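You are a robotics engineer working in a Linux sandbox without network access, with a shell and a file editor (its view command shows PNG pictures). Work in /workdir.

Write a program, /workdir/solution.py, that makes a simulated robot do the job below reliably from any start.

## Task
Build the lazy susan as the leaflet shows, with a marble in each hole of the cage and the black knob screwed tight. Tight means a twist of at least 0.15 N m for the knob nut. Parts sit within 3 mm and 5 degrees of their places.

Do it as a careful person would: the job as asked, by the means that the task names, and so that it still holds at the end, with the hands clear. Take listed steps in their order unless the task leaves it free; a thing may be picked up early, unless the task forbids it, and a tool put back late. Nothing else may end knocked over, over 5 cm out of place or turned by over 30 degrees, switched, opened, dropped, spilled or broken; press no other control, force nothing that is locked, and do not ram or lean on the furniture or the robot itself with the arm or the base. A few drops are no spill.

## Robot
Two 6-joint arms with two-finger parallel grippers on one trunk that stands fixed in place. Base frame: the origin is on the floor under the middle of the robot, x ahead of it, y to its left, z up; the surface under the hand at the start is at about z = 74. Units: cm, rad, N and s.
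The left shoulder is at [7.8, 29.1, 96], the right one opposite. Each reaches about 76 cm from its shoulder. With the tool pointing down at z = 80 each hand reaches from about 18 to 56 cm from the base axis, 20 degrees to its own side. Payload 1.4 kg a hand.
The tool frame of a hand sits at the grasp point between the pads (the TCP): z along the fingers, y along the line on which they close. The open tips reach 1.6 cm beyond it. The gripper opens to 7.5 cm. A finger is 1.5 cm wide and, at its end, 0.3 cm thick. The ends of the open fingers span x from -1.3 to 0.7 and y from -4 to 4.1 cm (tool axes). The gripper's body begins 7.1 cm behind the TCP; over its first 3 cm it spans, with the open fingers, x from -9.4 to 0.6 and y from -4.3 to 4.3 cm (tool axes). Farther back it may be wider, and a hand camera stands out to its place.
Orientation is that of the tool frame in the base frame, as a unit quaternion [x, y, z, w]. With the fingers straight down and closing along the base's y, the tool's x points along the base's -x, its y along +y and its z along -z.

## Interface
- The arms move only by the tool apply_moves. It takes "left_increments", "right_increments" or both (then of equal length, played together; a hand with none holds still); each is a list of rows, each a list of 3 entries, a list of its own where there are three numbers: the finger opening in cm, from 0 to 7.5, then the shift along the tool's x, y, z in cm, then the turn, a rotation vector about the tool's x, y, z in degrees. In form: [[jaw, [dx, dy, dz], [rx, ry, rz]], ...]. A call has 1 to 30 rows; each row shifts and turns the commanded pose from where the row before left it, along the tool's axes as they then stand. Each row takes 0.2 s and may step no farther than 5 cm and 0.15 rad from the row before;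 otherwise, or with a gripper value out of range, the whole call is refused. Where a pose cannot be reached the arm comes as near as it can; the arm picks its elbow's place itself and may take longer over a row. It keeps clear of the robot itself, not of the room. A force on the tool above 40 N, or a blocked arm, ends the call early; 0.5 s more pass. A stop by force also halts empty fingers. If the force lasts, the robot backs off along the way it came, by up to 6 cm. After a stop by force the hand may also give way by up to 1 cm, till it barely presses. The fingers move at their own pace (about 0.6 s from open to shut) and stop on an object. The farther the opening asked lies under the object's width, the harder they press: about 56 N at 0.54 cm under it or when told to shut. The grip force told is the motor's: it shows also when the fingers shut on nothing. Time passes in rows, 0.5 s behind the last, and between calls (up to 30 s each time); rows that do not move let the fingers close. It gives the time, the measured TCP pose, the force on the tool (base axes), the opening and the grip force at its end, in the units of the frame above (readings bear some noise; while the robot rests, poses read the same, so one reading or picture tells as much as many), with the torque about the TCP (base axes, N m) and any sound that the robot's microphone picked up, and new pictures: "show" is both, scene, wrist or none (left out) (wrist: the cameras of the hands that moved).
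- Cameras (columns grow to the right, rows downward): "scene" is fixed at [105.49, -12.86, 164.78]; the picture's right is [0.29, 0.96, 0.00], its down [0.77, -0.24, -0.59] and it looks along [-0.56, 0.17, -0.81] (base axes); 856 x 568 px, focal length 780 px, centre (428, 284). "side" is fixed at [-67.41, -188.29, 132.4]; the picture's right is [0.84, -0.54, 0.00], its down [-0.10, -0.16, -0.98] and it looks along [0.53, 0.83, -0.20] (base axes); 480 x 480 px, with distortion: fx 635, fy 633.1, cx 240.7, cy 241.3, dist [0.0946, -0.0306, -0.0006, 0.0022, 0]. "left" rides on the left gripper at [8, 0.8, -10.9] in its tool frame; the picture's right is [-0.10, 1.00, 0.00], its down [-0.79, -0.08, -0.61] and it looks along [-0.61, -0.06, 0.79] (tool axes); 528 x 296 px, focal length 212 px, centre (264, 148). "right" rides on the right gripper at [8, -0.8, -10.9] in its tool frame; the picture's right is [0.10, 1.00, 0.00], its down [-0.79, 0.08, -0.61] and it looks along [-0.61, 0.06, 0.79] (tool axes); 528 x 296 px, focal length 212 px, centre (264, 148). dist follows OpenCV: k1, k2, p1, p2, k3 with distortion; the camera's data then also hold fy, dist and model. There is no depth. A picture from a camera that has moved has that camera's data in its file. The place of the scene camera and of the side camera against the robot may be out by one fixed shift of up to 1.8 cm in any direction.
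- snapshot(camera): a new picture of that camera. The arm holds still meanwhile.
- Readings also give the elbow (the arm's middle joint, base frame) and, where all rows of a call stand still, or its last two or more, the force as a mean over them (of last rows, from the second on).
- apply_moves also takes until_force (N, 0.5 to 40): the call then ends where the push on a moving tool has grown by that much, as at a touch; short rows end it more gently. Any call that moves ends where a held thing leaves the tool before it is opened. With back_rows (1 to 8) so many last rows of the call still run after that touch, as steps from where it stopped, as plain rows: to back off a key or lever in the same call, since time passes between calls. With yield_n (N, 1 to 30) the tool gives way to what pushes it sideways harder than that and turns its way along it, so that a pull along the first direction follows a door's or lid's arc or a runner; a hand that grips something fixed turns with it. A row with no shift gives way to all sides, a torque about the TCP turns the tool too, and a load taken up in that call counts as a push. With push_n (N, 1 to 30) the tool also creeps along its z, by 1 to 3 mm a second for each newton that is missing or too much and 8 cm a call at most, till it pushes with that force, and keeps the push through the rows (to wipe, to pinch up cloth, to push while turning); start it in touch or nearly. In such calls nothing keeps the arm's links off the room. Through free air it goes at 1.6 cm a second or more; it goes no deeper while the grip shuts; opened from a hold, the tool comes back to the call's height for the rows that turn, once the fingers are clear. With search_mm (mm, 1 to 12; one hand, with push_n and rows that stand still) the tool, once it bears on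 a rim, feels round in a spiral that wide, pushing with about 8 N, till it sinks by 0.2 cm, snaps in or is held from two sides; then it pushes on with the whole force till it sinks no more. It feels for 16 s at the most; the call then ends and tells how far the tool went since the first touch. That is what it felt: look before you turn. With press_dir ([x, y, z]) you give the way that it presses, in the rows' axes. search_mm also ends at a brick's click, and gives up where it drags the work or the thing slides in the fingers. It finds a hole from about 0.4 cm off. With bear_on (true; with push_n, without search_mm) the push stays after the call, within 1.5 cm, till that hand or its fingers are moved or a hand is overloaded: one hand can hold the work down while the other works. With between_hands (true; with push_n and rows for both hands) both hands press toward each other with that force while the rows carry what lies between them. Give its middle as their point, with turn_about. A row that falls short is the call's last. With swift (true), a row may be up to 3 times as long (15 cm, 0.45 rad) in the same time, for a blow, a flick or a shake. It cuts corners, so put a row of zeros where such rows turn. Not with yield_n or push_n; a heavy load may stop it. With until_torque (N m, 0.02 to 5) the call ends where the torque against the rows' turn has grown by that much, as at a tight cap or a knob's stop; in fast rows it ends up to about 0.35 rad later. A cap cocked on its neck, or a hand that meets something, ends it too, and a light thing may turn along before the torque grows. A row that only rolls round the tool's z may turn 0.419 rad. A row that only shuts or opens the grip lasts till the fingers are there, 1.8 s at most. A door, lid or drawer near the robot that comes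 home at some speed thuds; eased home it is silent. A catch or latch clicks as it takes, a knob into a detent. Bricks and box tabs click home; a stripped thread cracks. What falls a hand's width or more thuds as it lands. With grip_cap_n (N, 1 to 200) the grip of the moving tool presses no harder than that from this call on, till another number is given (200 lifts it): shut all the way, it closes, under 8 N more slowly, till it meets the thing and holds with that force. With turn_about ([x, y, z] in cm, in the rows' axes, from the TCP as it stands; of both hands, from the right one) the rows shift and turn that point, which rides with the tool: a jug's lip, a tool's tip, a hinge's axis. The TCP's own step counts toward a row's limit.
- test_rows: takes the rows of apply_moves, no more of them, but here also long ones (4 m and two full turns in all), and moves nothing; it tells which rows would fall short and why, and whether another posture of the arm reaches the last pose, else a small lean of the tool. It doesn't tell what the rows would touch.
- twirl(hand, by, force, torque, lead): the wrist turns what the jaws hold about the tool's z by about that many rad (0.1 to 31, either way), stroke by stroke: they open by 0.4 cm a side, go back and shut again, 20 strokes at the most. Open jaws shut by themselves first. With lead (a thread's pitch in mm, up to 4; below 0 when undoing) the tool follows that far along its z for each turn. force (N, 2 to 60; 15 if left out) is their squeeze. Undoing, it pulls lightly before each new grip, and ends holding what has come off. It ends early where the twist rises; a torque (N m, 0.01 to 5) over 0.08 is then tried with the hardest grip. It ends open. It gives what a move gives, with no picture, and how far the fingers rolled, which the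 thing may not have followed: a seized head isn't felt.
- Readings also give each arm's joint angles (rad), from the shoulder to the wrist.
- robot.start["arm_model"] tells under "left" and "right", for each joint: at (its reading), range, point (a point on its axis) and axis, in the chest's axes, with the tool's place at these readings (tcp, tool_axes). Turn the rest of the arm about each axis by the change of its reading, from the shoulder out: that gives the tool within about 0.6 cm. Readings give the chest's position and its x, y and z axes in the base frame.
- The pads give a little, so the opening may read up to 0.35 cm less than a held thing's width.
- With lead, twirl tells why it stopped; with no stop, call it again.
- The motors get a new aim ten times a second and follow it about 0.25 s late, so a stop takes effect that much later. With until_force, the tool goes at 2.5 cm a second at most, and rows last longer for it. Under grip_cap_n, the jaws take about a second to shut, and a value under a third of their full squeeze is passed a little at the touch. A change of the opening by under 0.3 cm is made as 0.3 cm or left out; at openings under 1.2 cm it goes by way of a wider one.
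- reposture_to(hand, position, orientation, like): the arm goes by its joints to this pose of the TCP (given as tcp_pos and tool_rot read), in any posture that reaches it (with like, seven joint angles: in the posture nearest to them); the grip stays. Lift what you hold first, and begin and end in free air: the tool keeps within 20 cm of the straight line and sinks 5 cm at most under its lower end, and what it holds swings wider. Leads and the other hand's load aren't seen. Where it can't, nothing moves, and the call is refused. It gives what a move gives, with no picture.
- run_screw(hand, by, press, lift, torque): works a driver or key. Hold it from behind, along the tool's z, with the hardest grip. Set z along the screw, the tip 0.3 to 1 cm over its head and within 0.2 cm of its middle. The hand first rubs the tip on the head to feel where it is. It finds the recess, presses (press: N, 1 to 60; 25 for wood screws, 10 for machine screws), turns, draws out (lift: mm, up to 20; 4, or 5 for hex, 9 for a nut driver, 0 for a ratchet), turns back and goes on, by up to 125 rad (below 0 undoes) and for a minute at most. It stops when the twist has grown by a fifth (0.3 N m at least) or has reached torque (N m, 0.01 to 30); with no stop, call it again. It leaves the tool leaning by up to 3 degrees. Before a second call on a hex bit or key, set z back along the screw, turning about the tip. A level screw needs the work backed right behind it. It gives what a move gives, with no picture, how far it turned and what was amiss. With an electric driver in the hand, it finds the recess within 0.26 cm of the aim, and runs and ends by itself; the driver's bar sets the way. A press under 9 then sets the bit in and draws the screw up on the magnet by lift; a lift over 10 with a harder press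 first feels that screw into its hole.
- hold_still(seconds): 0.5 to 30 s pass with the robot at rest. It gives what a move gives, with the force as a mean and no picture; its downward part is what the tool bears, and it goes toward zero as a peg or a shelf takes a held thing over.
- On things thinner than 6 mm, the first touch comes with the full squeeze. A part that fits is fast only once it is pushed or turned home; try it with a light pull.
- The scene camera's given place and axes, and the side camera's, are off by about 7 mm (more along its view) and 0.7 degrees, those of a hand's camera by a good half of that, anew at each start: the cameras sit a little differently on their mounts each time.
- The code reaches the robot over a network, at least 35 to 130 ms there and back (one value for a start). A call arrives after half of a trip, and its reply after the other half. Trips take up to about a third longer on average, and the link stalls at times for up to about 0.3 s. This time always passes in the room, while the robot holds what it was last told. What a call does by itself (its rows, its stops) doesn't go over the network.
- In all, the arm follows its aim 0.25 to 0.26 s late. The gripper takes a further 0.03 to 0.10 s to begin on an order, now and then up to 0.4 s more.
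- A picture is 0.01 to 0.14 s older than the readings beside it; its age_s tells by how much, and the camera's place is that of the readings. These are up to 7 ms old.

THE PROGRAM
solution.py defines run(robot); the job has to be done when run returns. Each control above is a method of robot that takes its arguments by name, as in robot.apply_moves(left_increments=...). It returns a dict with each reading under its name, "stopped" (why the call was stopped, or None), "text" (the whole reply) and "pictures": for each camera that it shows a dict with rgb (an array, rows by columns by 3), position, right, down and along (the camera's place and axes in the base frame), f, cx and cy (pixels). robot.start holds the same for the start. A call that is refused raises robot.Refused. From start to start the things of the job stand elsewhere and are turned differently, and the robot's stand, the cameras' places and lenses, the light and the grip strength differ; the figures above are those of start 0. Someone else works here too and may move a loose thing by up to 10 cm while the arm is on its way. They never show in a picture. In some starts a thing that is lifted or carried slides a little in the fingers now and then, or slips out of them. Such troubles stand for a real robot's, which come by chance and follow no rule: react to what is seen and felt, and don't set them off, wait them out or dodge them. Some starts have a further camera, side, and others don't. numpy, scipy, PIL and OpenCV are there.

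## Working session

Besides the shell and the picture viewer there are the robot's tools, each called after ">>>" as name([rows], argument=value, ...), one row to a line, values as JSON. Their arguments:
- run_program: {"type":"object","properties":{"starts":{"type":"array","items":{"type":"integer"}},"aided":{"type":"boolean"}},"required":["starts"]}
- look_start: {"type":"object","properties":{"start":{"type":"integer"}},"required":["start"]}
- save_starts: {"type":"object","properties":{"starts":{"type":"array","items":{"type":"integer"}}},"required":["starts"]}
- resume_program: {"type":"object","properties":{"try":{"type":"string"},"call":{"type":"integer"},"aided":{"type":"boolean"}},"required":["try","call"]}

Start 0 reads:
time_s: 0.0
left_tcp_pos: [29.79, 15.11, 101.57]
left_tool_rot: [0.005, 1.0, -0.005, 0.002]
left_ft_force: [0.6, 0.7, -0.4]
left_torque: [-0.03, -0.04, -0.01]
left_grip_width: 7.5
left_gripper_force: 0.0
left_joint angles: [0.483, 0.182, 0.0, 1.485, 1.468, 1.562, 0.473]
left_elbow: [12.0, 26.9, 122.0]
right_tcp_pos: [25.87, -46.42, 96.04]
right_tool_rot: [0.004, 1.0, -0.002, -0.003]
right_ft_force: [0.8, -0.8, 0.2]
right_torque: [-0.02, -0.01, -0.02]
right_grip_width: 7.5
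right_gripper_force: 0.0
right_joint angles: [-0.592, 0.086, 0.0, 1.815, 1.243, 1.578, -0.583]
right_elbow: [9.5, -32.39, 122.3]
chest position: [-0.0, 0.01, 96.02]
chest axes: [[1.0, 0.0, 0.0], [0.0, 1.0, 0.0], [0.0, 0.0, 1.0]]
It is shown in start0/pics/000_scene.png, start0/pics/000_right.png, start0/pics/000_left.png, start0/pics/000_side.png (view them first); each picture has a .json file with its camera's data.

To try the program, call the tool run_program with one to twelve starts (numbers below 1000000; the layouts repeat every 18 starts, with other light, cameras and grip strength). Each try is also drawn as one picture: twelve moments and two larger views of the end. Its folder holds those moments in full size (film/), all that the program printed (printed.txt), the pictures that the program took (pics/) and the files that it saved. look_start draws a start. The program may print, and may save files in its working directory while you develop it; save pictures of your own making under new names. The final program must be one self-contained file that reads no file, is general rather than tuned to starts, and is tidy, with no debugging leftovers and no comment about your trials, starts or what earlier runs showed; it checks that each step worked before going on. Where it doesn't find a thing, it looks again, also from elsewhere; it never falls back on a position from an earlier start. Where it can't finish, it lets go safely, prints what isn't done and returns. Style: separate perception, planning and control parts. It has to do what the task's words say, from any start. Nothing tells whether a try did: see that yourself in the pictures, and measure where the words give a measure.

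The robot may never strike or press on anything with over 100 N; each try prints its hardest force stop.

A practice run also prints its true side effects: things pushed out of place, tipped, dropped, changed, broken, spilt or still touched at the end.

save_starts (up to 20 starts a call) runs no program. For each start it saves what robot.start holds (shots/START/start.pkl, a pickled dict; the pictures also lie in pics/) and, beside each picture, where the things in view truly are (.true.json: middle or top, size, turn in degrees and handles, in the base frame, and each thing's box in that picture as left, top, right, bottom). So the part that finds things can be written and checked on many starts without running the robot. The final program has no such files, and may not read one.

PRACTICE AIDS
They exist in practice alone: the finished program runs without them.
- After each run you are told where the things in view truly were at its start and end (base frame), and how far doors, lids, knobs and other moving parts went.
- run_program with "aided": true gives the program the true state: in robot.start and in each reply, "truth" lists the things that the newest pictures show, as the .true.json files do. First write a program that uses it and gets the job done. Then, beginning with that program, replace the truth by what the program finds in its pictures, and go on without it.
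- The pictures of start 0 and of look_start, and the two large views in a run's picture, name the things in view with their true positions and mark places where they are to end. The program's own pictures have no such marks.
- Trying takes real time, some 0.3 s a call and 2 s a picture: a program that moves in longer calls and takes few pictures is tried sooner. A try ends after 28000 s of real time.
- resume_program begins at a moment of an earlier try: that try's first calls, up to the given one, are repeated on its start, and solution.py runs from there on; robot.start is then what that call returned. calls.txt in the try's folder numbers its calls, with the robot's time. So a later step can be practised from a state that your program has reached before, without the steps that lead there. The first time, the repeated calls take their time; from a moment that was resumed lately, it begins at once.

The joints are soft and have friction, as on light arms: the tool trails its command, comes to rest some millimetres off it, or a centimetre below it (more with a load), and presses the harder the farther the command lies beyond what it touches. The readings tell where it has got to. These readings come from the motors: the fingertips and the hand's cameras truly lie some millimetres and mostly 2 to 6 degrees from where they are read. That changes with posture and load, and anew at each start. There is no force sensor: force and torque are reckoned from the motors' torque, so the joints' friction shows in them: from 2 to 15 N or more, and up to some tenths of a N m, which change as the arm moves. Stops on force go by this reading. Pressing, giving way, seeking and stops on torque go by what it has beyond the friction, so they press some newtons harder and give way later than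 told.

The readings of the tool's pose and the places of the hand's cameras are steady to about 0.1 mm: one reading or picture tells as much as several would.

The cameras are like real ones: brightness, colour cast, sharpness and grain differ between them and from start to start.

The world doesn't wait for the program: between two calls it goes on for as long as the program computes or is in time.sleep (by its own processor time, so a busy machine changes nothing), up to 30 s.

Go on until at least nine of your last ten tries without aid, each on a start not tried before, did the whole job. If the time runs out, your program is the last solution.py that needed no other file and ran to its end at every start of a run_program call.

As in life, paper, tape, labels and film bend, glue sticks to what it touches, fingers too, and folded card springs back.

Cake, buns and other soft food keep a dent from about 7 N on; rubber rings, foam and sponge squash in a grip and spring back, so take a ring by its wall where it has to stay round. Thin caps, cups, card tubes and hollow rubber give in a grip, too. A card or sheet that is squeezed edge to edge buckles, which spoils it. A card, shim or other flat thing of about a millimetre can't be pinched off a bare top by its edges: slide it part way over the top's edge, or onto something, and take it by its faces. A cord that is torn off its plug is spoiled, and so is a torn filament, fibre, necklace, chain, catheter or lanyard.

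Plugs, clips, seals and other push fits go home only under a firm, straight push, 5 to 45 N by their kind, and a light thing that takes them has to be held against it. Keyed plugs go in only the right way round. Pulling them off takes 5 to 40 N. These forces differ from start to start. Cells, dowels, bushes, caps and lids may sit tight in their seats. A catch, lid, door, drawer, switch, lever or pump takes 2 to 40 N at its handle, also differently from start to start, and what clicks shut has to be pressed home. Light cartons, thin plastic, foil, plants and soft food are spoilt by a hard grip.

```bash
cd /workdir; ls -laR . | head -50; cat start0/pics/*.json; nproc; free -g; python3 -c "import cv2, scipy, numpy; print(cv2.__version__, scipy.__version__, numpy.__version__)"
```

```text
.:
total 16
drwxr-xr-x  4 agent agent 4096 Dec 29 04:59 .
drwxr-xr-x 22 root  root  4096 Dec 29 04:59 ..
drwxr-xr-x  2 agent agent 4096 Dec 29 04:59 pics
drwxr-xr-x  3 agent agent 4096 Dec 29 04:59 start0

./pics:
total 8
drwxr-xr-x 2 agent agent 4096 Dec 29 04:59 .
drwxr-xr-x 4 agent agent 4096 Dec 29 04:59 ..

./start0:
total 12
drwxr-xr-x 3 agent agent 4096 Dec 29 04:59 .
drwxr-xr-x 4 agent agent 4096 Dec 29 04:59 ..
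drwxr-xr-x 2 agent agent 4096 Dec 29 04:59 pics

./start0/pics:
total 1592
drwxr-xr-x 2 agent agent   4096 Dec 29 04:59 .
drwxr-xr-x 3 agent agent   4096 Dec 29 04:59 ..
-rw-r--r-- 1 agent agent    195 Jan  1  1970 000_left.json
-rw-r--r-- 1 agent agent 235630 Jan  1  1970 000_left.png
-rw-r--r-- 1 agent agent    197 Jan  1  1970 000_right.json
-rw-r--r-- 1 agent agent 249112 Jan  1  1970 000_right.png
-rw-r--r-- 1 agent agent    197 Jan  1  1970 000_scene.json
-rw-r--r-- 1 agent agent 781155 Jan  1  1970 000_scene.png
-rw-r--r-- 1 agent agent    276 Jan  1  1970 000_side.json
-rw-r--r-- 1 agent agent 332716 Jan  1  1970 000_side.png
{"position": [21.69, 16.12, 112.4], "right": [0.109, 0.994, -0.0106], "down": [0.7835, -0.0792, 0.6162], "along": [0.6117, -0.0754, -0.7875], "f": 212.1, "cx": 264.0, "cy": 148.0, "age_s": 0.022}{"position": [17.89, -47.01, 107.16], "right": [-0.0877, 0.9962, -0.0054], "down": [0.7908, 0.0729, 0.6077], "along": [0.6058, 0.049, -0.7941], "f": 212.1, "cx": 264.0, "cy": 148.0, "age_s": 0.044}{"position": [105.49, -12.86, 164.78], "right": [0.2914, 0.9566, 0.0], "down": [0.7727, -0.2354, -0.5894], "along": [-0.5639, 0.1718, -0.8078], "f": 780.3, "cx": 428.0, "cy": 284.0, "age_s": 0.048}{"position": [-67.41, -188.29, 132.4], "right": [0.8438, -0.5367, 0.0], "down": [-0.1046, -0.1645, -0.9808], "along": [0.5264, 0.8276, -0.195], "f": 635.0, "cx": 240.7, "cy": 241.3, "fy": 633.1, "dist": [0.0946, -0.0306, -0.0006, 0.0022, 0], "model": "radial", "age_s": 0.056}2
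               total        used        free      shared  buff/cache   available
Mem:               3           0           3           0           0           3
Swap:              0           0           0
4.12.0 1.16.1 2.3.5
```

View /workdir/start0/pics/000_scene.png

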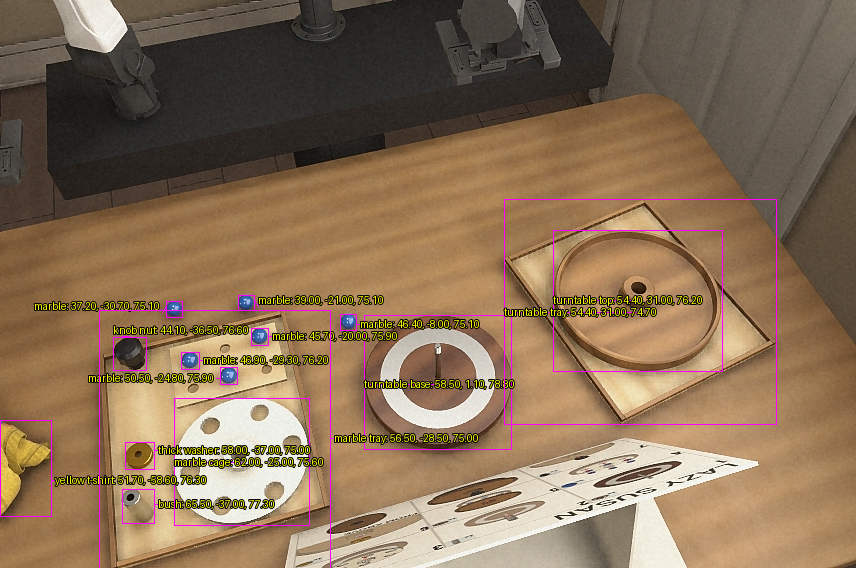

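View /workdir/start0/pics/000_right.png

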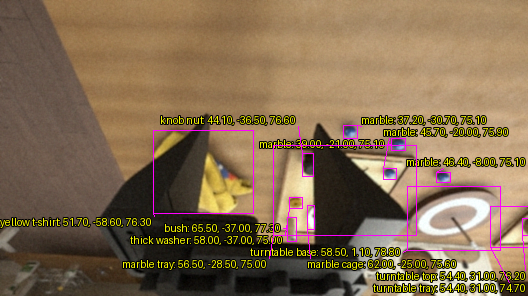

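View /workdir/start0/pics/000_left.png

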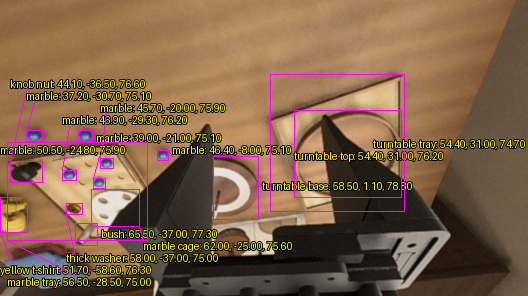

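View /workdir/start0/pics/000_side.png

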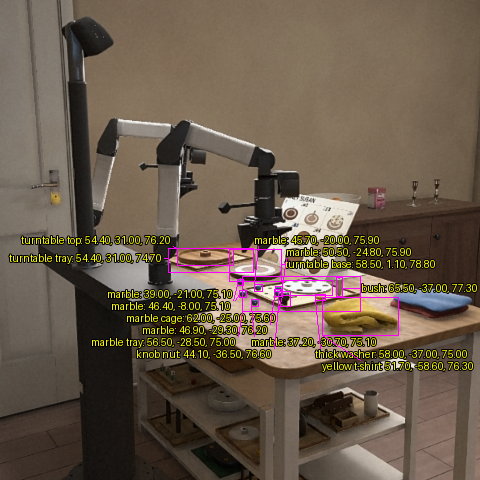

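>>> save_starts(starts=[0,1,2,3,4,5,6,7,8,9,10,11,12,13,14,15,16,17])

```text
shots/0: start.pkl, pics/000_scene.true.json, pics/000_right.true.json, pics/000_left.true.json, pics/000_side.true.json
shots/1: start.pkl, pics/000_scene.true.json, pics/000_right.true.json, pics/000_left.true.json, pics/000_side.true.json
shots/2: start.pkl, pics/000_scene.true.json, pics/000_right.true.json, pics/000_left.true.json, pics/000_side.true.json
shots/3: start.pkl, pics/000_scene.true.json, pics/000_right.true.json, pics/000_left.true.json, pics/000_side.true.json
shots/4: start.pkl, pics/000_scene.true.json, pics/000_right.true.json, pics/000_left.true.json, pics/000_side.true.json
shots/5: start.pkl, pics/000_scene.true.json, pics/000_right.true.json, pics/000_left.true.json, pics/000_side.true.json
shots/6: start.pkl, pics/000_scene.true.json, pics/000_right.true.json, pics/000_left.true.json, pics/000_side.true.json
shots/7: start.pkl, pics/000_scene.true.json, pics/000_right.true.json, pics/000_left.true.json, pics/000_side.true.json
shots/8: start.pkl, pics/000_scene.true.json, pics/000_right.true.json, pics/000_left.true.json, pics/000_side.true.json
shots/9: start.pkl, pics/000_scene.true.json, pics/000_right.true.json, pics/000_left.true.json, pics/000_side.true.json
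shots/10: start.pkl, pics/000_scene.true.json, pics/000_right.true.json, pics/000_left.true.json, pics/000_side.true.json
shots/11: start.pkl, pics/000_scene.true.json, pics/000_right.true.json, pics/000_left.true.json, pics/000_side.true.json
shots/12: start.pkl, pics/000_scene.true.json, pics/000_right.true.json, pics/000_left.true.json, pics/000_side.true.json
shots/13: start.pkl, pics/000_scene.true.json, pics/000_right.true.json, pics/000_left.true.json, pics/000_side.true.json
shots/14: start.pkl, pics/000_scene.true.json, pics/000_right.true.json, pics/000_left.true.json, pics/000_side.true.json
shots/15: start.pkl, pics/000_scene.true.json, pics/000_right.true.json, pics/000_left.true.json, pics/000_side.true.json
shots/16: start.pkl, pics/000_scene.true.json, pics/000_right.true.json, pics/000_left.true.json, pics/000_side.true.json
shots/17: start.pkl, pics/000_scene.true.json, pics/000_right.true.json, pics/000_left.true.json, pics/000_side.true.json
```

```bash
cd /workdir; ls -R shots/0; cat shots/0/pics/000_scene.true.json; echo; python3 -c "
import pickle
d=pickle.load(open('shots/0/start.pkl','rb'))
for k,v in d.items():
    if k=='pictures':
        for c,p in v.items(): print(c,{a:(b if a!='rgb' else b.shape) for a,b in p.items()})
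    else: print(k,':',v)
"
```

```text
shots/0:
pics
start.pkl

shots/0/pics:
000_left.json
000_left.png
000_left.true.json
000_right.json
000_right.png
000_right.true.json
000_scene.json
000_scene.png
000_scene.true.json
000_side.json
000_side.png
000_side.true.json
{"time_s": 0.0, "things": [{"name": "turntable base", "centre": [58.5, 1.1, 78.8], "size": [19.0, 19.0, 9.6], "yaw": 116.0, "tilt": 0, "foot_top_z": [74.0, 83.6], "box": [364, 315, 511, 449]}, {"name": "bush", "centre": [65.5, -37.0, 77.3], "size": [2.0, 2.0, 5.5], "yaw": -90.0, "tilt": 0, "foot_top_z": [74.6, 80.1], "box": [122, 489, 154, 523]}, {"name": "marble cage", "centre": [62.0, -25.0, 75.6], "size": [16.2, 16.2, 2.0], "yaw": -90.0, "tilt": 0, "foot_top_z": [74.6, 76.6], "box": [174, 398, 309, 525]}, {"name": "marble", "centre": [39.0, -21.0, 75.1], "size": [2.2, 2.2, 2.2], "yaw": -37.0, "tilt": 0, "foot_top_z": [74.0, 76.2], "box": [238, 295, 254, 310]}, {"name": "marble", "centre": [50.5, -24.8, 75.9], "size": [2.2, 2.2, 2.2], "yaw": 180.0, "tilt": 0, "foot_top_z": [74.8, 77.0], "box": [220, 367, 237, 384]}, {"name": "marble", "centre": [46.9, -29.3, 76.2], "size": [2.2, 2.2, 2.2], "yaw": 177.0, "tilt": 1, "foot_top_z": [75.1, 77.3], "box": [181, 352, 199, 369]}, {"name": "marble", "centre": [46.4, -8.0, 75.1], "size": [2.2, 2.2, 2.2], "yaw": -118.0, "tilt": 18, "foot_top_z": [73.6, 76.6], "box": [340, 314, 356, 330]}, {"name": "marble", "centre": [45.7, -20.0, 75.9], "size": [2.2, 2.2, 2.2], "yaw": 170.0, "tilt": 36, "foot_top_z": [74.2, 77.6], "box": [251, 328, 268, 345]}, {"name": "marble", "centre": [37.2, -30.7, 75.1], "size": [2.2, 2.2, 2.2], "yaw": 83.0, "tilt": 0, "foot_top_z": [74.0, 76.2], "box": [166, 301, 182, 317]}, {"name": "turntable top", "centre": [54.4, 31.0, 76.2], "size": [22.6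, 22.6, 3.2], "yaw": -80.0, "tilt": 0, "foot_top_z": [74.6, 77.8], "box": [553, 230, 722, 371]}, {"name": "thick washer", "centre": [58.0, -37.0, 75.0], "size": [3.2, 3.2, 0.9], "yaw": -90.0, "tilt": 0, "foot_top_z": [74.6, 75.5], "box": [125, 442, 154, 469]}, {"name": "knob nut", "centre": [44.1, -36.5, 76.6], "size": [3.6, 3.4, 4.1], "yaw": 71.0, "tilt": 0, "foot_top_z": [74.6, 78.7], "box": [113, 337, 146, 370]}, {"name": "yellow t-shirt", "centre": [51.7, -58.6, 76.3], "corners": [[59.4, -68.4, 75.4], [61.7, -53.0, 76.3], [52.5, -48.1, 74.2], [40.4, -62.7, 74.5]], "top_z": 80.0, "own_corners": [[53.7, -67.5, 74.2], [59.6, -60.5, 75.5], [60.5, -53.1, 75.1], [41.6, -62.1, 74.1]], "lies_open": 0.24, "neck": [55.0, -47.9, 75.4], "box": [0, 420, 51, 516]}, {"name": "turntable tray", "centre": [54.4, 31.0, 74.7], "size": [25.0, 29.0, 1.4], "yaw": -80.0, "tilt": 0, "foot_top_z": [74.0, 75.4], "box": [504, 199, 776, 424]}, {"name": "marble tray", "centre": [56.5, -28.5, 75.0], "size": [25.0, 29.0, 2.0], "yaw": -90.0, "tilt": 0, "foot_top_z": [74.0, 76.0], "box": [99, 310, 330, 568]}]}
stopped : None
text : time_s: 0.0
left_tcp_pos: [29.79, 15.11, 101.57]
left_tool_rot: [0.005, 1.0, -0.005, 0.002]
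left_ft_force: [0.6, 0.7, -0.4]
left_torque: [-0.03, -0.04, -0.01]
left_grip_width: 7.5
left_gripper_force: 0.0
left_joint angles: [0.483, 0.182, 0.0, 1.485, 1.468, 1.562, 0.473]
left_elbow: [12.0, 26.9, 122.0]
right_tcp_pos: [25.87, -46.42, 96.04]
right_tool_rot: [0.004, 1.0, -0.002, -0.003]
right_ft_force: [0.8, -0.8, 0.2]
right_torque: [-0.02, -0.01, -0.02]
right_grip_width: 7.5
right_gripper_force: 0.0
right_joint angles: [-0.592, 0.086, 0.0, 1.815, 1.243, 1.578, -0.583]
right_elbow: [9.5, -32.39, 122.3]
chest position: [-0.0, 0.01, 96.02]
chest axes: [[1.0, 0.0, 0.0], [0.0, 1.0, 0.0], [0.0, 0.0, 1.0]]
time_s : 0.0
left_tcp_pos : [29.79, 15.11, 101.57]
left_tool_rot : [0.005, 1.0, -0.005, 0.002]
left_ft_force : [0.6, 0.7, -0.4]
left_torque : [-0.03, -0.04, -0.01]
left_grip_width : 7.5
left_gripper_force : 0.0
left_joint angles : [0.483, 0.182, 0.0, 1.485, 1.468, 1.562, 0.473]
left_elbow : [12.0, 26.9, 122.0]
right_tcp_pos : [25.87, -46.42, 96.04]
right_tool_rot : [0.004, 1.0, -0.002, -0.003]
right_ft_force : [0.8, -0.8, 0.2]
right_torque : [-0.02, -0.01, -0.02]
right_grip_width : 7.5
right_gripper_force : 0.0
right_joint angles : [-0.592, 0.086, 0.0, 1.815, 1.243, 1.578, -0.583]
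right_elbow : [9.5, -32.39, 122.3]
chest position : [-0.0, 0.01, 96.02]
chest axes : [[1.0, 0.0, 0.0], [0.0, 1.0, 0.0], [0.0, 0.0, 1.0]]
scene {'position': array([105.49, -12.86, 164.78]), 'right': array([0.2914, 0.9566, 0.    ]), 'down': array([ 0.7727, -0.2354, -0.5894]), 'along': array([-0.5639,  0.1718, -0.8078]), 'f': 780.3, 'cx': 428.0, 'cy': 284.0, 'age_s': 0.048, 'rgb': (568, 856, 3)}
right {'position': array([ 17.89, -47.01, 107.16]), 'right': array([-0.0877,  0.9962, -0.0054]), 'down': array([0.7908, 0.0729, 0.6077]), 'along': array([ 0.6058,  0.049 , -0.7941]), 'f': 212.1, 'cx': 264.0, 'cy': 148.0, 'age_s': 0.044, 'rgb': (296, 528, 3)}
left {'position': array([ 21.69,  16.12, 112.4 ]), 'right': array([ 0.109 ,  0.994 , -0.0106]), 'down': array([ 0.7835, -0.0792,  0.6162]), 'along': array([ 0.6117, -0.0754, -0.7875]), 'f': 212.1, 'cx': 264.0, 'cy': 148.0, 'age_s': 0.022, 'rgb': (296, 528, 3)}
side {'position': array([ -67.41, -188.29,  132.4 ]), 'right': array([ 0.8438, -0.5367,  0.    ]), 'down': array([-0.1046, -0.1645, -0.9808]), 'along': array([ 0.5264,  0.8276, -0.195 ]), 'f': 635.0, 'cx': 240.7, 'cy': 241.3, 'fy': 633.1, 'dist': array([ 0.0946, -0.0306, -0.0006,  0.0022,  0.    ]), 'model': 'radial', 'age_s': 0.056, 'rgb': (480, 480, 3)}
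arm_model : {'left': {'at': [0.48293, 0.18186, 0.0, 1.4844, 1.468, 1.56277, 0.47298], 'range': [[-2.58309, 3.01942], [-1.53589, 2.05949], [0.0, 0.0], [0.03491, 3.05433], [-1.53589, 1.53589], [0.03491, 3.10669], [-2.05949, 2.05949]], 'point': [[6.0, 30.0, -4.09], [7.77, 29.07, 0.0], [7.77, 29.07, 0.0], [12.0, 26.85, 25.96], [34.1, 15.26, 29.6], [37.65, 13.4, 22.23], [34.16, 15.2, 18.67]], 'axis': [[0.0, 0.0, -1.0], [0.4644, 0.8856, 0.0], [0.0, 0.0, 0.0], [0.4644, 0.8856, 0.0], [0.4644, 0.8856, 0.0], [0.8856, -0.4644, 0.0073], [-0.0027, 0.0105, 0.9999]], 'slides': [False, False, False, False, False, False, False], 'tcp': [29.8, 15.11, 5.56], 'tool_axes': [[-0.9999, 0.01, -0.0028], [0.01, 0.9999, -0.0104], [0.0027, -0.0105, -0.9999]]}, 'right': {'at': [-0.59167, 0.08604, 0.0, 1.81462, 1.24302, 1.57848, -0.58364], 'range': [[-2.58309, 3.01942], [-1.53589, 2.05949], [0.0, 0.0], [0.03491, 3.05433], [-1.53589, 1.53589], [0.03491, 3.10669], [-2.05949, 2.05949]], 'point': [[6.0, -30.0, -4.09], [7.66, -31.11, 0.0], [7.66, -31.11, 0.0], [9.54, -32.38, 26.3], [30.4, -46.39, 24.04], [33.66, -48.59, 16.63], [30.36, -46.4, 13.11]], 'axis': [[0.0, 0.0, 1.0], [0.5577, 0.83, 0.0], [0.0, 0.0, 0.0], [0.5577, 0.83, 0.0], [0.5577, 0.83, 0.0], [-0.83, 0.5577, 0.0022], [-0.0061, -0.0052, -1.0]], 'slides': [False, False, False, False, False, False, False], 'tcp': [25.88, -46.43, 0.04], 'tool_axes': [[-1.0, 0.0079, 0.0061], [0.0079, 1.0, -0.0053], [-0.0061, -0.0052, -1.0]]}}
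```

View /workdir/shots/0/pics/000_scene.png

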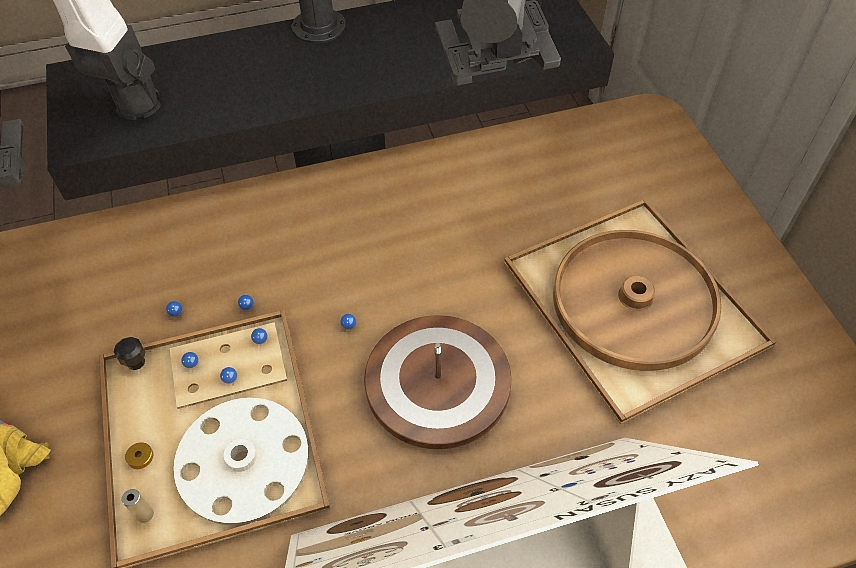

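```bash
cd /workdir; mkdir -p v; cat > mont.py <<'E'
import cv2, numpy as np, sys
def mont(files, out, cols, scale=1.0, labels=None):
    ims=[]
    for i,f in enumerate(files):
        im=cv2.imread(f) if isinstance(f,str) else f.copy()
        if scale!=1: im=cv2.resize(im,None,fx=scale,fy=scale,interpolation=cv2.INTER_AREA if scale<1 else cv2.INTER_CUBIC)
        cv2.putText(im,labels[i] if labels else str(i),(5,18),0,0.55,(0,255,255),2)
        ims.append(im)
    h=max(i.shape[0] for i in ims); w=max(i.shape[1] for i in ims)
    rows=(len(ims)+cols-1)//cols
    M=np.zeros((rows*h,cols*w,3),np.uint8)
    for k,im in enumerate(ims):
        M[(k//cols)*h:(k//cols)*h+im.shape[0],(k%cols)*w:(k%cols)*w+im.shape[1]]=im
    cv2.imwrite(out,M)
if __name__=='__main__':
    mont(sys.argv[4:],sys.argv[1],int(sys.argv[2]),float(sys.argv[3]),[f.split('/')[-1] for f in sys.argv[4:]])
E
python3 -c "
from mont import mont
for k in range(3):
    r=range(6*k,6*k+6)
    mont([f'shots/{i}/pics/000_scene.png' for i in r],f'v/scenes{k}.png',2,1.0,[str(i) for i in r])
"
python3 -c "
import json,pickle
for i in range(18):
    t=json.load(open(f'shots/{i}/pics/000_scene.true.json'))['things']
    d=pickle.load(open(f'shots/{i}/start.pkl','rb'))
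    print('---',i,d['left_tcp_pos'],d['right_tcp_pos'],d['chest position'],list(d['pictures']), d['pictures']['scene']['position'], d['pictures']['scene']['f'],d['pictures']['left']['f'])
    for x in t:
        if x['name']=='marble': continue
        print('   ',x['name'],x['centre'],x.get('size'),x.get('yaw'),x.get('tilt'),x.get('foot_top_z'))
    print('    marbles',[(x['centre'],x['size'][0]) for x in t if x['name']=='marble'])
"
```

```text
--- 0 [29.79, 15.11, 101.57] [25.87, -46.42, 96.04] [-0.0, 0.01, 96.02] ['scene', 'right', 'left', 'side'] [105.49 -12.86 164.78] 780.3 212.1
    turntable base [58.5, 1.1, 78.8] [19.0, 19.0, 9.6] 116.0 0 [74.0, 83.6]
    bush [65.5, -37.0, 77.3] [2.0, 2.0, 5.5] -90.0 0 [74.6, 80.1]
    marble cage [62.0, -25.0, 75.6] [16.2, 16.2, 2.0] -90.0 0 [74.6, 76.6]
    turntable top [54.4, 31.0, 76.2] [22.6, 22.6, 3.2] -80.0 0 [74.6, 77.8]
    thick washer [58.0, -37.0, 75.0] [3.2, 3.2, 0.9] -90.0 0 [74.6, 75.5]
    knob nut [44.1, -36.5, 76.6] [3.6, 3.4, 4.1] 71.0 0 [74.6, 78.7]
    yellow t-shirt [51.7, -58.6, 76.3] None None None None
    turntable tray [54.4, 31.0, 74.7] [25.0, 29.0, 1.4] -80.0 0 [74.0, 75.4]
    marble tray [56.5, -28.5, 75.0] [25.0, 29.0, 2.0] -90.0 0 [74.0, 76.0]
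    marbles [([39.0, -21.0, 75.1], 2.2), ([50.5, -24.8, 75.9], 2.2), ([46.9, -29.3, 76.2], 2.2), ([46.4, -8.0, 75.1], 2.2), ([45.7, -20.0, 75.9], 2.2), ([37.2, -30.7, 75.1], 2.2)]
--- 1 [27.26, 3.28, 96.28] [20.1, -51.73, 96.22] [0.01, 0.0, 96.0] ['scene', 'right', 'left', 'side'] [  6.46  24.83 165.92] 780.3 212.1
    turntable base [57.0, -15.5, 78.8] [19.0, 19.0, 9.6] -13.0 0 [74.0, 83.6]
    bush [65.5, -52.0, 77.3] [2.0, 2.0, 5.5] -90.0 0 [74.6, 80.1]
    marble cage [62.0, -40.0, 75.6] [16.2, 16.2, 2.0] -90.0 0 [74.6, 76.6]
    turntable top [54.4, 12.7, 76.2] [22.6, 22.6, 3.2] -94.0 0 [74.6, 77.8]
    thick washer [58.0, -52.0, 75.0] [3.2, 3.2, 0.9] -90.0 0 [74.6, 75.5]
    knob nut [41.5, -57.1, 76.0] [3.6, 3.4, 4.1] 119.0 0 [74.0, 78.1]
    turntable tray [54.4, 12.7, 74.7] [25.0, 29.0, 1.4] -94.0 0 [74.0, 75.4]
    marble tray [56.5, -43.5, 75.0] [25.0, 29.0, 2.0] -90.0 0 [74.0, 76.0]
    yellow t-shirt [51.7, -73.7, 76.3] None None None None
    marbles [([46.5, -34.7, 76.2], 2.2), ([50.5, -39.8, 75.9], 2.2), ([26.8, -47.5, 75.1], 2.2), ([39.6, -31.2, 75.1], 2.2), ([27.0, -34.2, 75.1], 2.2), ([45.6, -46.5, 76.2], 2.2)]
--- 2 [31.82, 10.09, 96.28] [23.77, -48.51, 96.17] [0.02, -0.0, 96.01] ['scene', 'right', 'left', 'side'] [110.91 -50.92 141.46] 696.6 212.1
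    turntable base [54.6, -2.6, 78.8] [19.0, 19.0, 9.6] 75.0 0 [74.0, 83.6]
    bush [65.5, -42.0, 77.3] [2.0, 2.0, 5.5] -90.0 0 [74.6, 80.1]
    marble cage [62.0, -30.0, 75.6] [16.2, 16.2, 2.0] -90.0 0 [74.6, 76.6]
    turntable top [54.3, 26.8, 76.2] [22.6, 22.6, 3.2] -84.0 0 [74.6, 77.8]
    thick washer [58.0, -42.0, 75.0] [3.2, 3.2, 0.9] -90.0 0 [74.6, 75.5]
    knob nut [25.7, -32.9, 76.0] [3.6, 3.4, 4.1] -84.0 0 [74.0, 78.1]
    turntable tray [54.3, 26.8, 74.7] [25.0, 29.0, 1.4] -84.0 0 [74.0, 75.4]
    yellow t-shirt [51.7, -63.7, 76.3] None None None None
    marble tray [56.5, -33.5, 75.0] [25.0, 29.0, 2.0] -90.0 0 [74.0, 76.0]
    marbles [([50.5, -29.8, 75.9], 2.2), ([34.3, -21.1, 75.1], 2.2), ([44.0, -36.3, 76.2], 2.2), ([45.7, -25.0, 75.9], 2.2), ([45.7, -29.8, 75.9], 2.2), ([43.9, -42.3, 75.7], 2.2)]
--- 3 [31.54, 11.69, 96.26] [26.48, -45.05, 101.22] [0.0, 0.01, 96.0] ['scene', 'right', 'left', 'side'] [ 76.48 -65.07 152.56] 663.7 212.1
    turntable base [54.8, 4.0, 78.8] [19.0, 19.0, 9.6] -92.0 0 [74.0, 83.6]
    bush [65.5, -32.0, 77.3] [2.0, 2.0, 5.5] -90.0 0 [74.6, 80.1]
    marble cage [62.0, -20.0, 75.6] [16.2, 16.2, 2.0] -90.0 0 [74.6, 76.6]
    turntable top [54.9, 34.2, 76.2] [22.6, 22.6, 3.2] -90.0 0 [74.6, 77.8]
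    thick washer [58.0, -32.0, 75.0] [3.2, 3.2, 0.9] -90.0 0 [74.6, 75.5]
    knob nut [43.8, -31.5, 76.6] [3.6, 3.4, 4.1] -10.0 0 [74.6, 78.7]
    yellow t-shirt [51.7, -53.7, 76.3] None None None None
    turntable tray [54.9, 34.2, 74.7] [25.0, 29.0, 1.4] -90.0 0 [74.0, 75.4]
    marble tray [56.5, -23.5, 75.0] [25.0, 29.0, 2.0] -90.0 0 [74.0, 76.0]
    marbles [([48.3, -6.1, 75.1], 2.2), ([39.0, -21.1, 75.1], 2.2), ([34.7, -27.4, 75.1], 2.2), ([49.8, -20.2, 76.2], 2.2), ([45.7, -19.8, 75.9], 2.2), ([52.0, -31.4, 75.7], 2.2)]
--- 4 [27.07, 4.56, 96.23] [23.62, -48.63, 96.17] [0.0, 0.02, 95.97] ['scene', 'right', 'left', 'side'] [100.02 -32.07 164.23] 683.8 212.1
    turntable base [57.5, -4.9, 78.8] [19.0, 19.0, 9.6] -87.0 0 [74.0, 83.6]
    bush [65.5, -42.0, 77.3] [2.0, 2.0, 5.5] -90.0 0 [74.6, 80.1]
    marble cage [62.0, -30.0, 75.6] [16.2, 16.2, 2.0] -90.0 0 [74.6, 76.6]
    turntable top [54.9, 27.2, 76.2] [22.6, 22.6, 3.2] -84.0 0 [74.6, 77.8]
    thick washer [58.0, -42.0, 75.0] [3.2, 3.2, 0.9] -90.0 0 [74.6, 75.5]
    knob nut [43.9, -39.1, 76.6] [3.6, 3.4, 4.1] -5.0 0 [74.6, 78.7]
    yellow t-shirt [51.7, -63.7, 76.3] None None None None
    turntable tray [54.9, 27.2, 74.7] [25.0, 29.0, 1.4] -84.0 0 [74.0, 75.4]
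    marble tray [56.5, -33.5, 75.0] [25.0, 29.0, 2.0] -90.0 0 [74.0, 76.0]
    marbles [([50.5, -25.0, 75.9], 2.2), ([50.5, -29.8, 75.9], 2.2), ([31.3, -34.4, 75.1], 2.2), ([39.7, -28.3, 75.1], 2.2), ([45.7, -25.0, 75.9], 2.2), ([48.2, -47.4, 75.1], 2.2)]
--- 5 [27.28, 3.56, 99.96] [35.17, -22.87, 96.27] [0.01, 0.02, 96.01] ['scene', 'right', 'left', 'side'] [ 27.93 -80.5  147.94] 602.7 212.1
    turntable base [50.6, -5.1, 78.8] [19.0, 19.0, 9.6] 15.0 0 [74.0, 83.6]
    bush [65.5, -47.0, 77.3] [2.0, 2.0, 5.5] -90.0 0 [74.6, 80.1]
    marble cage [62.0, -35.0, 75.6] [16.2, 16.2, 2.0] -90.0 0 [74.6, 76.6]
    turntable top [54.7, 23.6, 76.2] [22.6, 22.6, 3.2] -94.0 0 [74.6, 77.8]
    thick washer [58.0, -47.0, 75.0] [3.2, 3.2, 0.9] -90.0 0 [74.6, 75.5]
    knob nut [23.6, -38.8, 76.0] [3.6, 3.4, 4.1] 166.0 0 [74.0, 78.1]
    marble tray [56.5, -38.5, 75.0] [25.0, 29.0, 2.0] -90.0 0 [74.0, 76.0]
    turntable tray [54.7, 23.6, 74.7] [25.0, 29.0, 1.4] -94.0 0 [74.0, 75.4]
    marbles [([39.6, -36.8, 75.1], 2.2), ([50.5, -34.8, 75.9], 2.2), ([52.1, -47.8, 75.7], 2.2), ([40.2, -31.6, 75.1], 2.2), ([50.9, -28.6, 76.2], 2.2), ([45.8, -48.2, 75.7], 2.2)]
--- 6 [30.46, 13.8, 101.55] [25.55, -46.44, 96.11] [-0.01, 0.0, 96.0] ['scene', 'right', 'left', 'side'] [ 67.55 -79.72 140.65] 672.8 212.1
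    turntable base [48.9, -0.5, 78.8] [19.0, 19.0, 9.6] 87.0 0 [74.0, 83.6]
    bush [65.5, -37.0, 77.3] [2.0, 2.0, 5.5] -90.0 0 [74.6, 80.1]
    marble cage [62.0, -25.0, 75.6] [16.2, 16.2, 2.0] -90.0 0 [74.6, 76.6]
    turntable top [54.4, 31.2, 76.2] [22.6, 22.6, 3.2] -94.0 0 [74.6, 77.8]
    thick washer [58.0, -37.0, 75.0] [3.2, 3.2, 0.9] -90.0 0 [74.6, 75.5]
    knob nut [36.1, -42.3, 76.0] [3.6, 3.4, 4.1] -118.0 0 [74.0, 78.1]
    yellow t-shirt [51.7, -58.7, 76.3] None None None None
    turntable tray [54.4, 31.2, 74.7] [25.0, 29.0, 1.4] -94.0 0 [74.0, 75.4]
    marble tray [56.5, -28.5, 75.0] [25.0, 29.0, 2.0] -90.0 0 [74.0, 76.0]
    marbles [([47.2, -18.4, 76.2], 2.2), ([39.5, -24.5, 75.1], 2.2), ([43.7, -33.7, 75.7], 2.2), ([39.4, -16.9, 75.1], 2.2), ([45.7, -24.8, 75.9], 2.2), ([50.8, -38.8, 75.7], 2.2)]
--- 7 [33.89, 20.37, 96.25] [26.95, -44.98, 96.26] [-0.01, -0.01, 95.99] ['scene', 'right', 'left', 'side'] [ 15.76 -47.02 168.8 ] 713.3 212.1
    turntable base [59.2, 4.8, 78.8] [19.0, 19.0, 9.6] -167.0 0 [74.0, 83.6]
    bush [65.5, -32.0, 77.3] [2.0, 2.0, 5.5] -90.0 0 [74.6, 80.1]
    marble cage [62.0, -20.0, 75.6] [16.2, 16.2, 2.0] -90.0 0 [74.6, 76.6]
    turntable top [56.7, 34.6, 76.2] [22.6, 22.6, 3.2] -89.0 0 [74.6, 77.8]
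    thick washer [58.0, -32.0, 75.0] [3.2, 3.2, 0.9] -90.0 0 [74.6, 75.5]
    knob nut [45.8, -32.3, 76.6] [3.6, 3.4, 4.1] 3.0 0 [74.6, 78.7]
    yellow t-shirt [51.7, -53.7, 76.3] None None None None
    turntable tray [56.7, 34.6, 74.7] [25.0, 29.0, 1.4] -89.0 0 [74.0, 75.4]
    marble tray [56.5, -23.5, 75.0] [25.0, 29.0, 2.0] -90.0 0 [74.0, 76.0]
    marbles [([50.5, -15.0, 75.9], 2.2), ([50.5, -19.8, 75.9], 2.2), ([50.5, -24.6, 75.9], 2.2), ([46.0, -12.9, 76.2], 2.2), ([39.3, -19.2, 75.1], 2.2), ([39.5, -24.1, 75.1], 2.2)]
--- 8 [32.48, 8.61, 96.28] [25.11, -47.19, 96.12] [0.01, -0.01, 96.0] ['scene', 'right', 'left', 'side'] [  5.79  33.74 168.35] 767.8 212.1
    turntable base [52.0, 1.0, 78.8] [19.0, 19.0, 9.6] 101.0 0 [74.0, 83.6]
    bush [65.5, -37.0, 77.3] [2.0, 2.0, 5.5] -90.0 0 [74.6, 80.1]
    marble cage [62.0, -25.0, 75.6] [16.2, 16.2, 2.0] -90.0 0 [74.6, 76.6]
    turntable top [54.1, 27.3, 76.2] [22.6, 22.6, 3.2] -90.0 0 [74.6, 77.8]
    thick washer [58.0, -37.0, 75.0] [3.2, 3.2, 0.9] -90.0 0 [74.6, 75.5]
    knob nut [34.5, -36.4, 76.0] [3.6, 3.4, 4.1] 99.0 0 [74.0, 78.1]
    yellow t-shirt [51.7, -58.6, 76.3] None None None None
    turntable tray [54.1, 27.3, 74.7] [25.0, 29.0, 1.4] -90.0 0 [74.0, 75.4]
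    marble tray [56.5, -28.5, 75.0] [25.0, 29.0, 2.0] -90.0 0 [74.0, 76.0]
    marbles [([44.0, -22.4, 76.2], 2.2), ([39.1, -24.8, 75.1], 2.2), ([52.4, -38.7, 75.7], 2.2), ([39.5, -19.7, 75.1], 2.2), ([48.5, -24.4, 76.2], 2.2), ([36.0, -29.8, 75.1], 2.2)]
--- 9 [26.84, 5.95, 96.27] [24.02, -48.82, 96.19] [0.02, -0.0, 96.0] ['scene', 'right', 'left', 'side'] [ 90.4  -74.21 137.82] 711.6 212.1
    turntable base [57.3, -5.7, 78.8] [19.0, 19.0, 9.6] 22.0 0 [74.0, 83.6]
    bush [65.5, -42.0, 77.3] [2.0, 2.0, 5.5] -90.0 0 [74.6, 80.1]
    marble cage [62.0, -30.0, 75.6] [16.2, 16.2, 2.0] -90.0 0 [74.6, 76.6]
    turntable top [55.4, 22.1, 76.2] [22.6, 22.6, 3.2] -85.0 0 [74.6, 77.8]
    thick washer [58.0, -42.0, 75.0] [3.2, 3.2, 0.9] -90.0 0 [74.6, 75.5]
    knob nut [44.6, -47.2, 76.0] [3.6, 3.4, 4.1] -59.0 0 [74.0, 78.1]
    yellow t-shirt [51.7, -63.7, 76.3] None None None None
    turntable tray [55.4, 22.1, 74.7] [25.0, 29.0, 1.4] -85.0 0 [74.0, 75.4]
    marble tray [56.5, -33.5, 75.0] [25.0, 29.0, 2.0] -90.0 0 [74.0, 76.0]
    marbles [([46.0, -23.4, 76.2], 2.2), ([51.0, -28.8, 76.2], 2.2), ([39.2, -32.5, 75.1], 2.2), ([39.5, -20.1, 75.1], 2.2), ([45.7, -29.8, 75.9], 2.2), ([50.5, -38.6, 75.7], 2.2)]
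--- 10 [26.8, 5.31, 96.33] [23.32, -49.01, 99.01] [-0.02, -0.0, 96.01] ['scene', 'right', 'left', 'side'] [ 97.17 -65.97 140.47] 698.3 212.1
    turntable base [47.4, -6.3, 78.8] [19.0, 19.0, 9.6] -161.0 0 [74.0, 83.6]
    bush [65.5, -42.0, 77.3] [2.0, 2.0, 5.5] -90.0 0 [74.6, 80.1]
    marble cage [62.0, -30.0, 75.6] [16.2, 16.2, 2.0] -90.0 0 [74.6, 76.6]
    turntable top [55.1, 27.1, 76.2] [22.6, 22.6, 3.2] -88.0 0 [74.6, 77.8]
    thick washer [58.0, -42.0, 75.0] [3.2, 3.2, 0.9] -90.0 0 [74.6, 75.5]
    knob nut [51.0, -44.0, 76.6] [3.6, 3.4, 4.1] 149.0 0 [74.6, 78.7]
    yellow t-shirt [51.7, -63.7, 76.3] None None None None
    turntable tray [55.1, 27.1, 74.7] [25.0, 29.0, 1.4] -88.0 0 [74.0, 75.4]
    marble tray [56.5, -33.5, 75.0] [25.0, 29.0, 2.0] -90.0 0 [74.0, 76.0]
    marbles [([50.5, -25.0, 75.9], 2.2), ([36.2, -21.3, 75.1], 2.2), ([39.3, -40.2, 75.1], 2.2), ([39.2, -27.2, 75.1], 2.2), ([48.6, -29.2, 76.2], 2.2), ([50.5, -34.6, 75.9], 2.2)]
--- 11 [26.57, 6.14, 101.55] [22.6, -50.2, 96.15] [-0.0, 0.01, 96.02] ['scene', 'right', 'left', 'side'] [ 96.08 -70.22 140.98] 717.0 212.1
    turntable base [58.7, -8.1, 78.8] [19.0, 19.0, 9.6] 95.0 0 [74.0, 83.6]
    bush [65.5, -42.0, 77.3] [2.0, 2.0, 5.5] -90.0 0 [74.6, 80.1]
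    marble cage [62.0, -30.0, 75.6] [16.2, 16.2, 2.0] -90.0 0 [74.6, 76.6]
    turntable top [54.0, 25.2, 76.2] [22.6, 22.6, 3.2] -89.0 0 [74.6, 77.8]
    thick washer [58.0, -42.0, 75.0] [3.2, 3.2, 0.9] -90.0 0 [74.6, 75.5]
    knob nut [39.6, -39.2, 76.0] [3.6, 3.4, 4.1] -1.0 0 [74.0, 78.1]
    yellow t-shirt [51.7, -63.7, 76.3] None None None None
    marble tray [56.5, -33.5, 75.0] [25.0, 29.0, 2.0] -90.0 0 [74.0, 76.0]
    turntable tray [54.0, 25.2, 74.7] [25.0, 29.0, 1.4] -89.0 0 [74.0, 75.4]
    marbles [([49.7, -32.4, 76.2], 2.2), ([45.2, -25.9, 76.2], 2.2), ([51.5, -52.0, 75.1], 2.2), ([39.1, -29.1, 75.1], 2.2), ([39.4, -22.9, 75.1], 2.2), ([31.5, -45.2, 75.1], 2.2)]
--- 12 [32.5, 8.33, 96.29] [25.1, -47.63, 96.19] [-0.01, -0.01, 95.99] ['scene', 'right', 'left', 'side'] [100.11 -44.49 158.89] 691.4 212.1
    turntable base [53.7, 1.6, 78.8] [19.0, 19.0, 9.6] -119.0 0 [74.0, 83.6]
    bush [65.5, -37.0, 77.3] [2.0, 2.0, 5.5] -90.0 0 [74.6, 80.1]
    marble cage [62.0, -25.0, 75.6] [16.2, 16.2, 2.0] -90.0 0 [74.6, 76.6]
    turntable top [55.4, 31.9, 76.2] [22.6, 22.6, 3.2] -94.0 0 [74.6, 77.8]
    thick washer [58.0, -37.0, 75.0] [3.2, 3.2, 0.9] -90.0 0 [74.6, 75.5]
    knob nut [39.5, -36.4, 76.0] [3.6, 3.4, 4.1] -103.0 0 [74.0, 78.1]
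    yellow t-shirt [51.7, -58.6, 76.3] None None None None
    turntable tray [55.4, 31.9, 74.7] [25.0, 29.0, 1.4] -94.0 0 [74.0, 75.4]
    marble tray [56.5, -28.5, 75.0] [25.0, 29.0, 2.0] -90.0 0 [74.0, 76.0]
    marbles [([45.9, -26.5, 76.2], 2.2), ([39.9, -20.3, 75.1], 2.2), ([47.5, -38.7, 75.7], 2.2), ([50.5, -24.8, 75.9], 2.2), ([53.5, -35.9, 75.7], 2.2), ([36.4, -28.3, 75.1], 2.2)]
--- 13 [32.1, 9.64, 96.29] [25.52, -46.75, 96.12] [0.0, -0.0, 96.0] ['scene', 'right', 'left', 'side'] [110.53  37.56 144.8 ] 664.0 212.1
    turntable base [50.5, 0.2, 78.8] [19.0, 19.0, 9.6] -21.0 0 [74.0, 83.6]
    bush [65.5, -37.0, 77.3] [2.0, 2.0, 5.5] -90.0 0 [74.6, 80.1]
    marble cage [62.0, -25.0, 75.6] [16.2, 16.2, 2.0] -90.0 0 [74.6, 76.6]
    turntable top [55.0, 27.0, 76.2] [22.6, 22.6, 3.2] -88.0 0 [74.6, 77.8]
    thick washer [58.0, -37.0, 75.0] [3.2, 3.2, 0.9] -90.0 0 [74.6, 75.5]
    knob nut [51.4, -37.0, 76.6] [3.6, 3.4, 4.1] 21.0 0 [74.6, 78.7]
    yellow t-shirt [51.7, -58.6, 76.3] None None None None
    turntable tray [55.0, 27.0, 74.7] [25.0, 29.0, 1.4] -88.0 0 [74.0, 75.4]
    marble tray [56.5, -28.5, 75.0] [25.0, 29.0, 2.0] -90.0 0 [74.0, 76.0]
    marbles [([50.5, -20.0, 75.9], 2.2), ([39.8, -16.2, 75.1], 2.2), ([44.3, -28.2, 76.2], 2.2), ([48.7, -10.2, 75.1], 2.2), ([39.4, -26.5, 75.1], 2.2), ([35.6, -30.9, 75.1], 2.2)]
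--- 14 [27.03, 5.04, 96.25] [20.74, -51.36, 98.49] [0.01, 0.0, 95.99] ['scene', 'right', 'left', 'side'] [ 24.94 -89.29 135.94] 702.7 212.1
    turntable base [54.3, -11.7, 78.8] [19.0, 19.0, 9.6] -1.0 0 [74.0, 83.6]
    bush [65.5, -47.0, 77.3] [2.0, 2.0, 5.5] -90.0 0 [74.6, 80.1]
    marble cage [62.0, -35.0, 75.6] [16.2, 16.2, 2.0] -90.0 0 [74.6, 76.6]
    turntable top [52.5, 13.8, 76.2] [22.6, 22.6, 3.2] -87.0 0 [74.6, 77.8]
    thick washer [58.0, -47.0, 75.0] [3.2, 3.2, 0.9] -90.0 0 [74.6, 75.5]
    knob nut [47.4, -44.9, 76.6] [3.6, 3.4, 4.1] -88.0 0 [74.6, 78.7]
    turntable tray [52.5, 13.8, 74.7] [25.0, 29.0, 1.4] -87.0 0 [74.0, 75.4]
    yellow t-shirt [51.7, -68.7, 76.3] None None None None
    marbles [([39.4, -28.2, 75.1], 2.2), ([48.7, -28.9, 76.2], 2.2), ([32.5, -38.9, 75.1], 2.2), ([39.6, -33.0, 75.1], 2.2), ([48.2, -34.0, 76.2], 2.2), ([32.4, -43.8, 75.1], 2.2)]
--- 15 [27.32, 0.42, 99.28] [19.98, -51.82, 99.09] [0.01, 0.0, 96.0] ['scene', 'right', 'left', 'side'] [  15.02 -120.4   161.59] 780.3 212.1
    turntable base [54.2, -16.6, 78.8] [19.0, 19.0, 9.6] -3.0 0 [74.0, 83.6]
    bush [65.5, -52.0, 77.3] [2.0, 2.0, 5.5] -90.0 0 [74.6, 80.1]
    marble cage [62.0, -40.0, 75.6] [16.2, 16.2, 2.0] -90.0 0 [74.6, 76.6]
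    turntable top [54.6, 12.5, 76.2] [22.6, 22.6, 3.2] 148.0 0 [74.6, 77.8]
    thick washer [58.0, -52.0, 75.0] [3.2, 3.2, 0.9] -90.0 0 [74.6, 75.5]
    knob nut [37.6, -44.0, 76.0] [3.6, 3.4, 4.1] -135.0 0 [74.0, 78.1]
    turntable tray [56.6, 12.6, 74.7] [25.0, 29.0, 1.4] -89.0 0 [74.0, 75.4]
    marble tray [56.5, -43.5, 75.0] [25.0, 29.0, 2.0] -90.0 0 [74.0, 76.0]
    yellow t-shirt [51.7, -73.7, 76.3] None None None None
    marbles [([45.9, -23.2, 75.1], 2.2), ([43.6, -40.6, 76.2], 2.2), ([50.4, -48.6, 75.7], 2.2), ([39.7, -31.7, 75.1], 2.2), ([48.1, -34.3, 76.2], 2.2), ([47.3, -53.8, 75.7], 2.2)]
--- 16 [28.82, 17.28, 101.15] [27.21, -44.57, 96.2] [-0.0, 0.0, 95.99] ['scene', 'right', 'left', 'side'] [ 99.89 -57.13 141.48] 725.6 212.1
    turntable base [58.1, 5.6, 78.8] [19.0, 19.0, 9.6] -168.0 0 [74.0, 83.6]
    bush [65.5, -32.0, 77.3] [2.0, 2.0, 5.5] -90.0 0 [74.6, 80.1]
    marble cage [62.0, -20.0, 75.6] [16.2, 16.2, 2.0] -90.0 0 [74.6, 76.6]
    turntable top [54.6, 32.5, 76.2] [22.6, 22.6, 3.2] -90.0 0 [74.6, 77.8]
    thick washer [58.0, -32.0, 75.0] [3.2, 3.2, 0.9] -90.0 0 [74.6, 75.5]
    knob nut [49.1, -34.0, 76.6] [3.6, 3.4, 4.1] 90.0 0 [74.6, 78.7]
    yellow t-shirt [51.7, -53.7, 76.3] None None None None
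    turntable tray [54.6, 32.5, 74.7] [25.0, 29.0, 1.4] -90.0 0 [74.0, 75.4]
    marble tray [56.5, -23.5, 75.0] [25.0, 29.0, 2.0] -90.0 0 [74.0, 76.0]
    marbles [([47.3, -5.1, 75.1], 2.2), ([43.7, -20.2, 76.2], 2.2), ([51.0, -29.5, 75.7], 2.2), ([39.7, -12.5, 75.1], 2.2), ([46.3, -15.6, 76.2], 2.2), ([31.1, -26.6, 75.1], 2.2)]
--- 17 [32.08, 9.3, 96.32] [23.83, -48.16, 96.2] [-0.03, -0.01, 96.01] ['scene', 'right', 'left', 'side'] [ 52.76 -70.77 155.84] 583.1 212.1
    turntable base [49.8, -3.1, 78.8] [19.0, 19.0, 9.6] 39.0 0 [74.0, 83.6]
    bush [65.5, -42.0, 77.3] [2.0, 2.0, 5.5] -90.0 0 [74.6, 80.1]
    marble cage [62.0, -30.0, 75.6] [16.2, 16.2, 2.0] -90.0 0 [74.6, 76.6]
    turntable top [54.6, 27.4, 76.2] [22.6, 22.6, 3.2] -81.0 0 [74.6, 77.8]
    thick washer [58.0, -42.0, 75.0] [3.2, 3.2, 0.9] -90.0 0 [74.6, 75.5]
    knob nut [39.8, -36.9, 76.0] [3.6, 3.4, 4.1] 120.0 0 [74.0, 78.1]
    turntable tray [54.6, 27.4, 74.7] [25.0, 29.0, 1.4] -81.0 0 [74.0, 75.4]
    yellow t-shirt [51.7, -63.7, 76.3] None None None None
    marble tray [56.5, -33.5, 75.0] [25.0, 29.0, 2.0] -90.0 0 [74.0, 76.0]
    marbles [([50.5, -25.0, 75.9], 2.2), ([50.5, -29.8, 75.9], 2.2), ([50.3, -37.9, 75.7], 2.2), ([45.7, -25.0, 75.9], 2.2), ([45.7, -29.8, 75.9], 2.2), ([45.9, -41.4, 75.7], 2.2)]
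```

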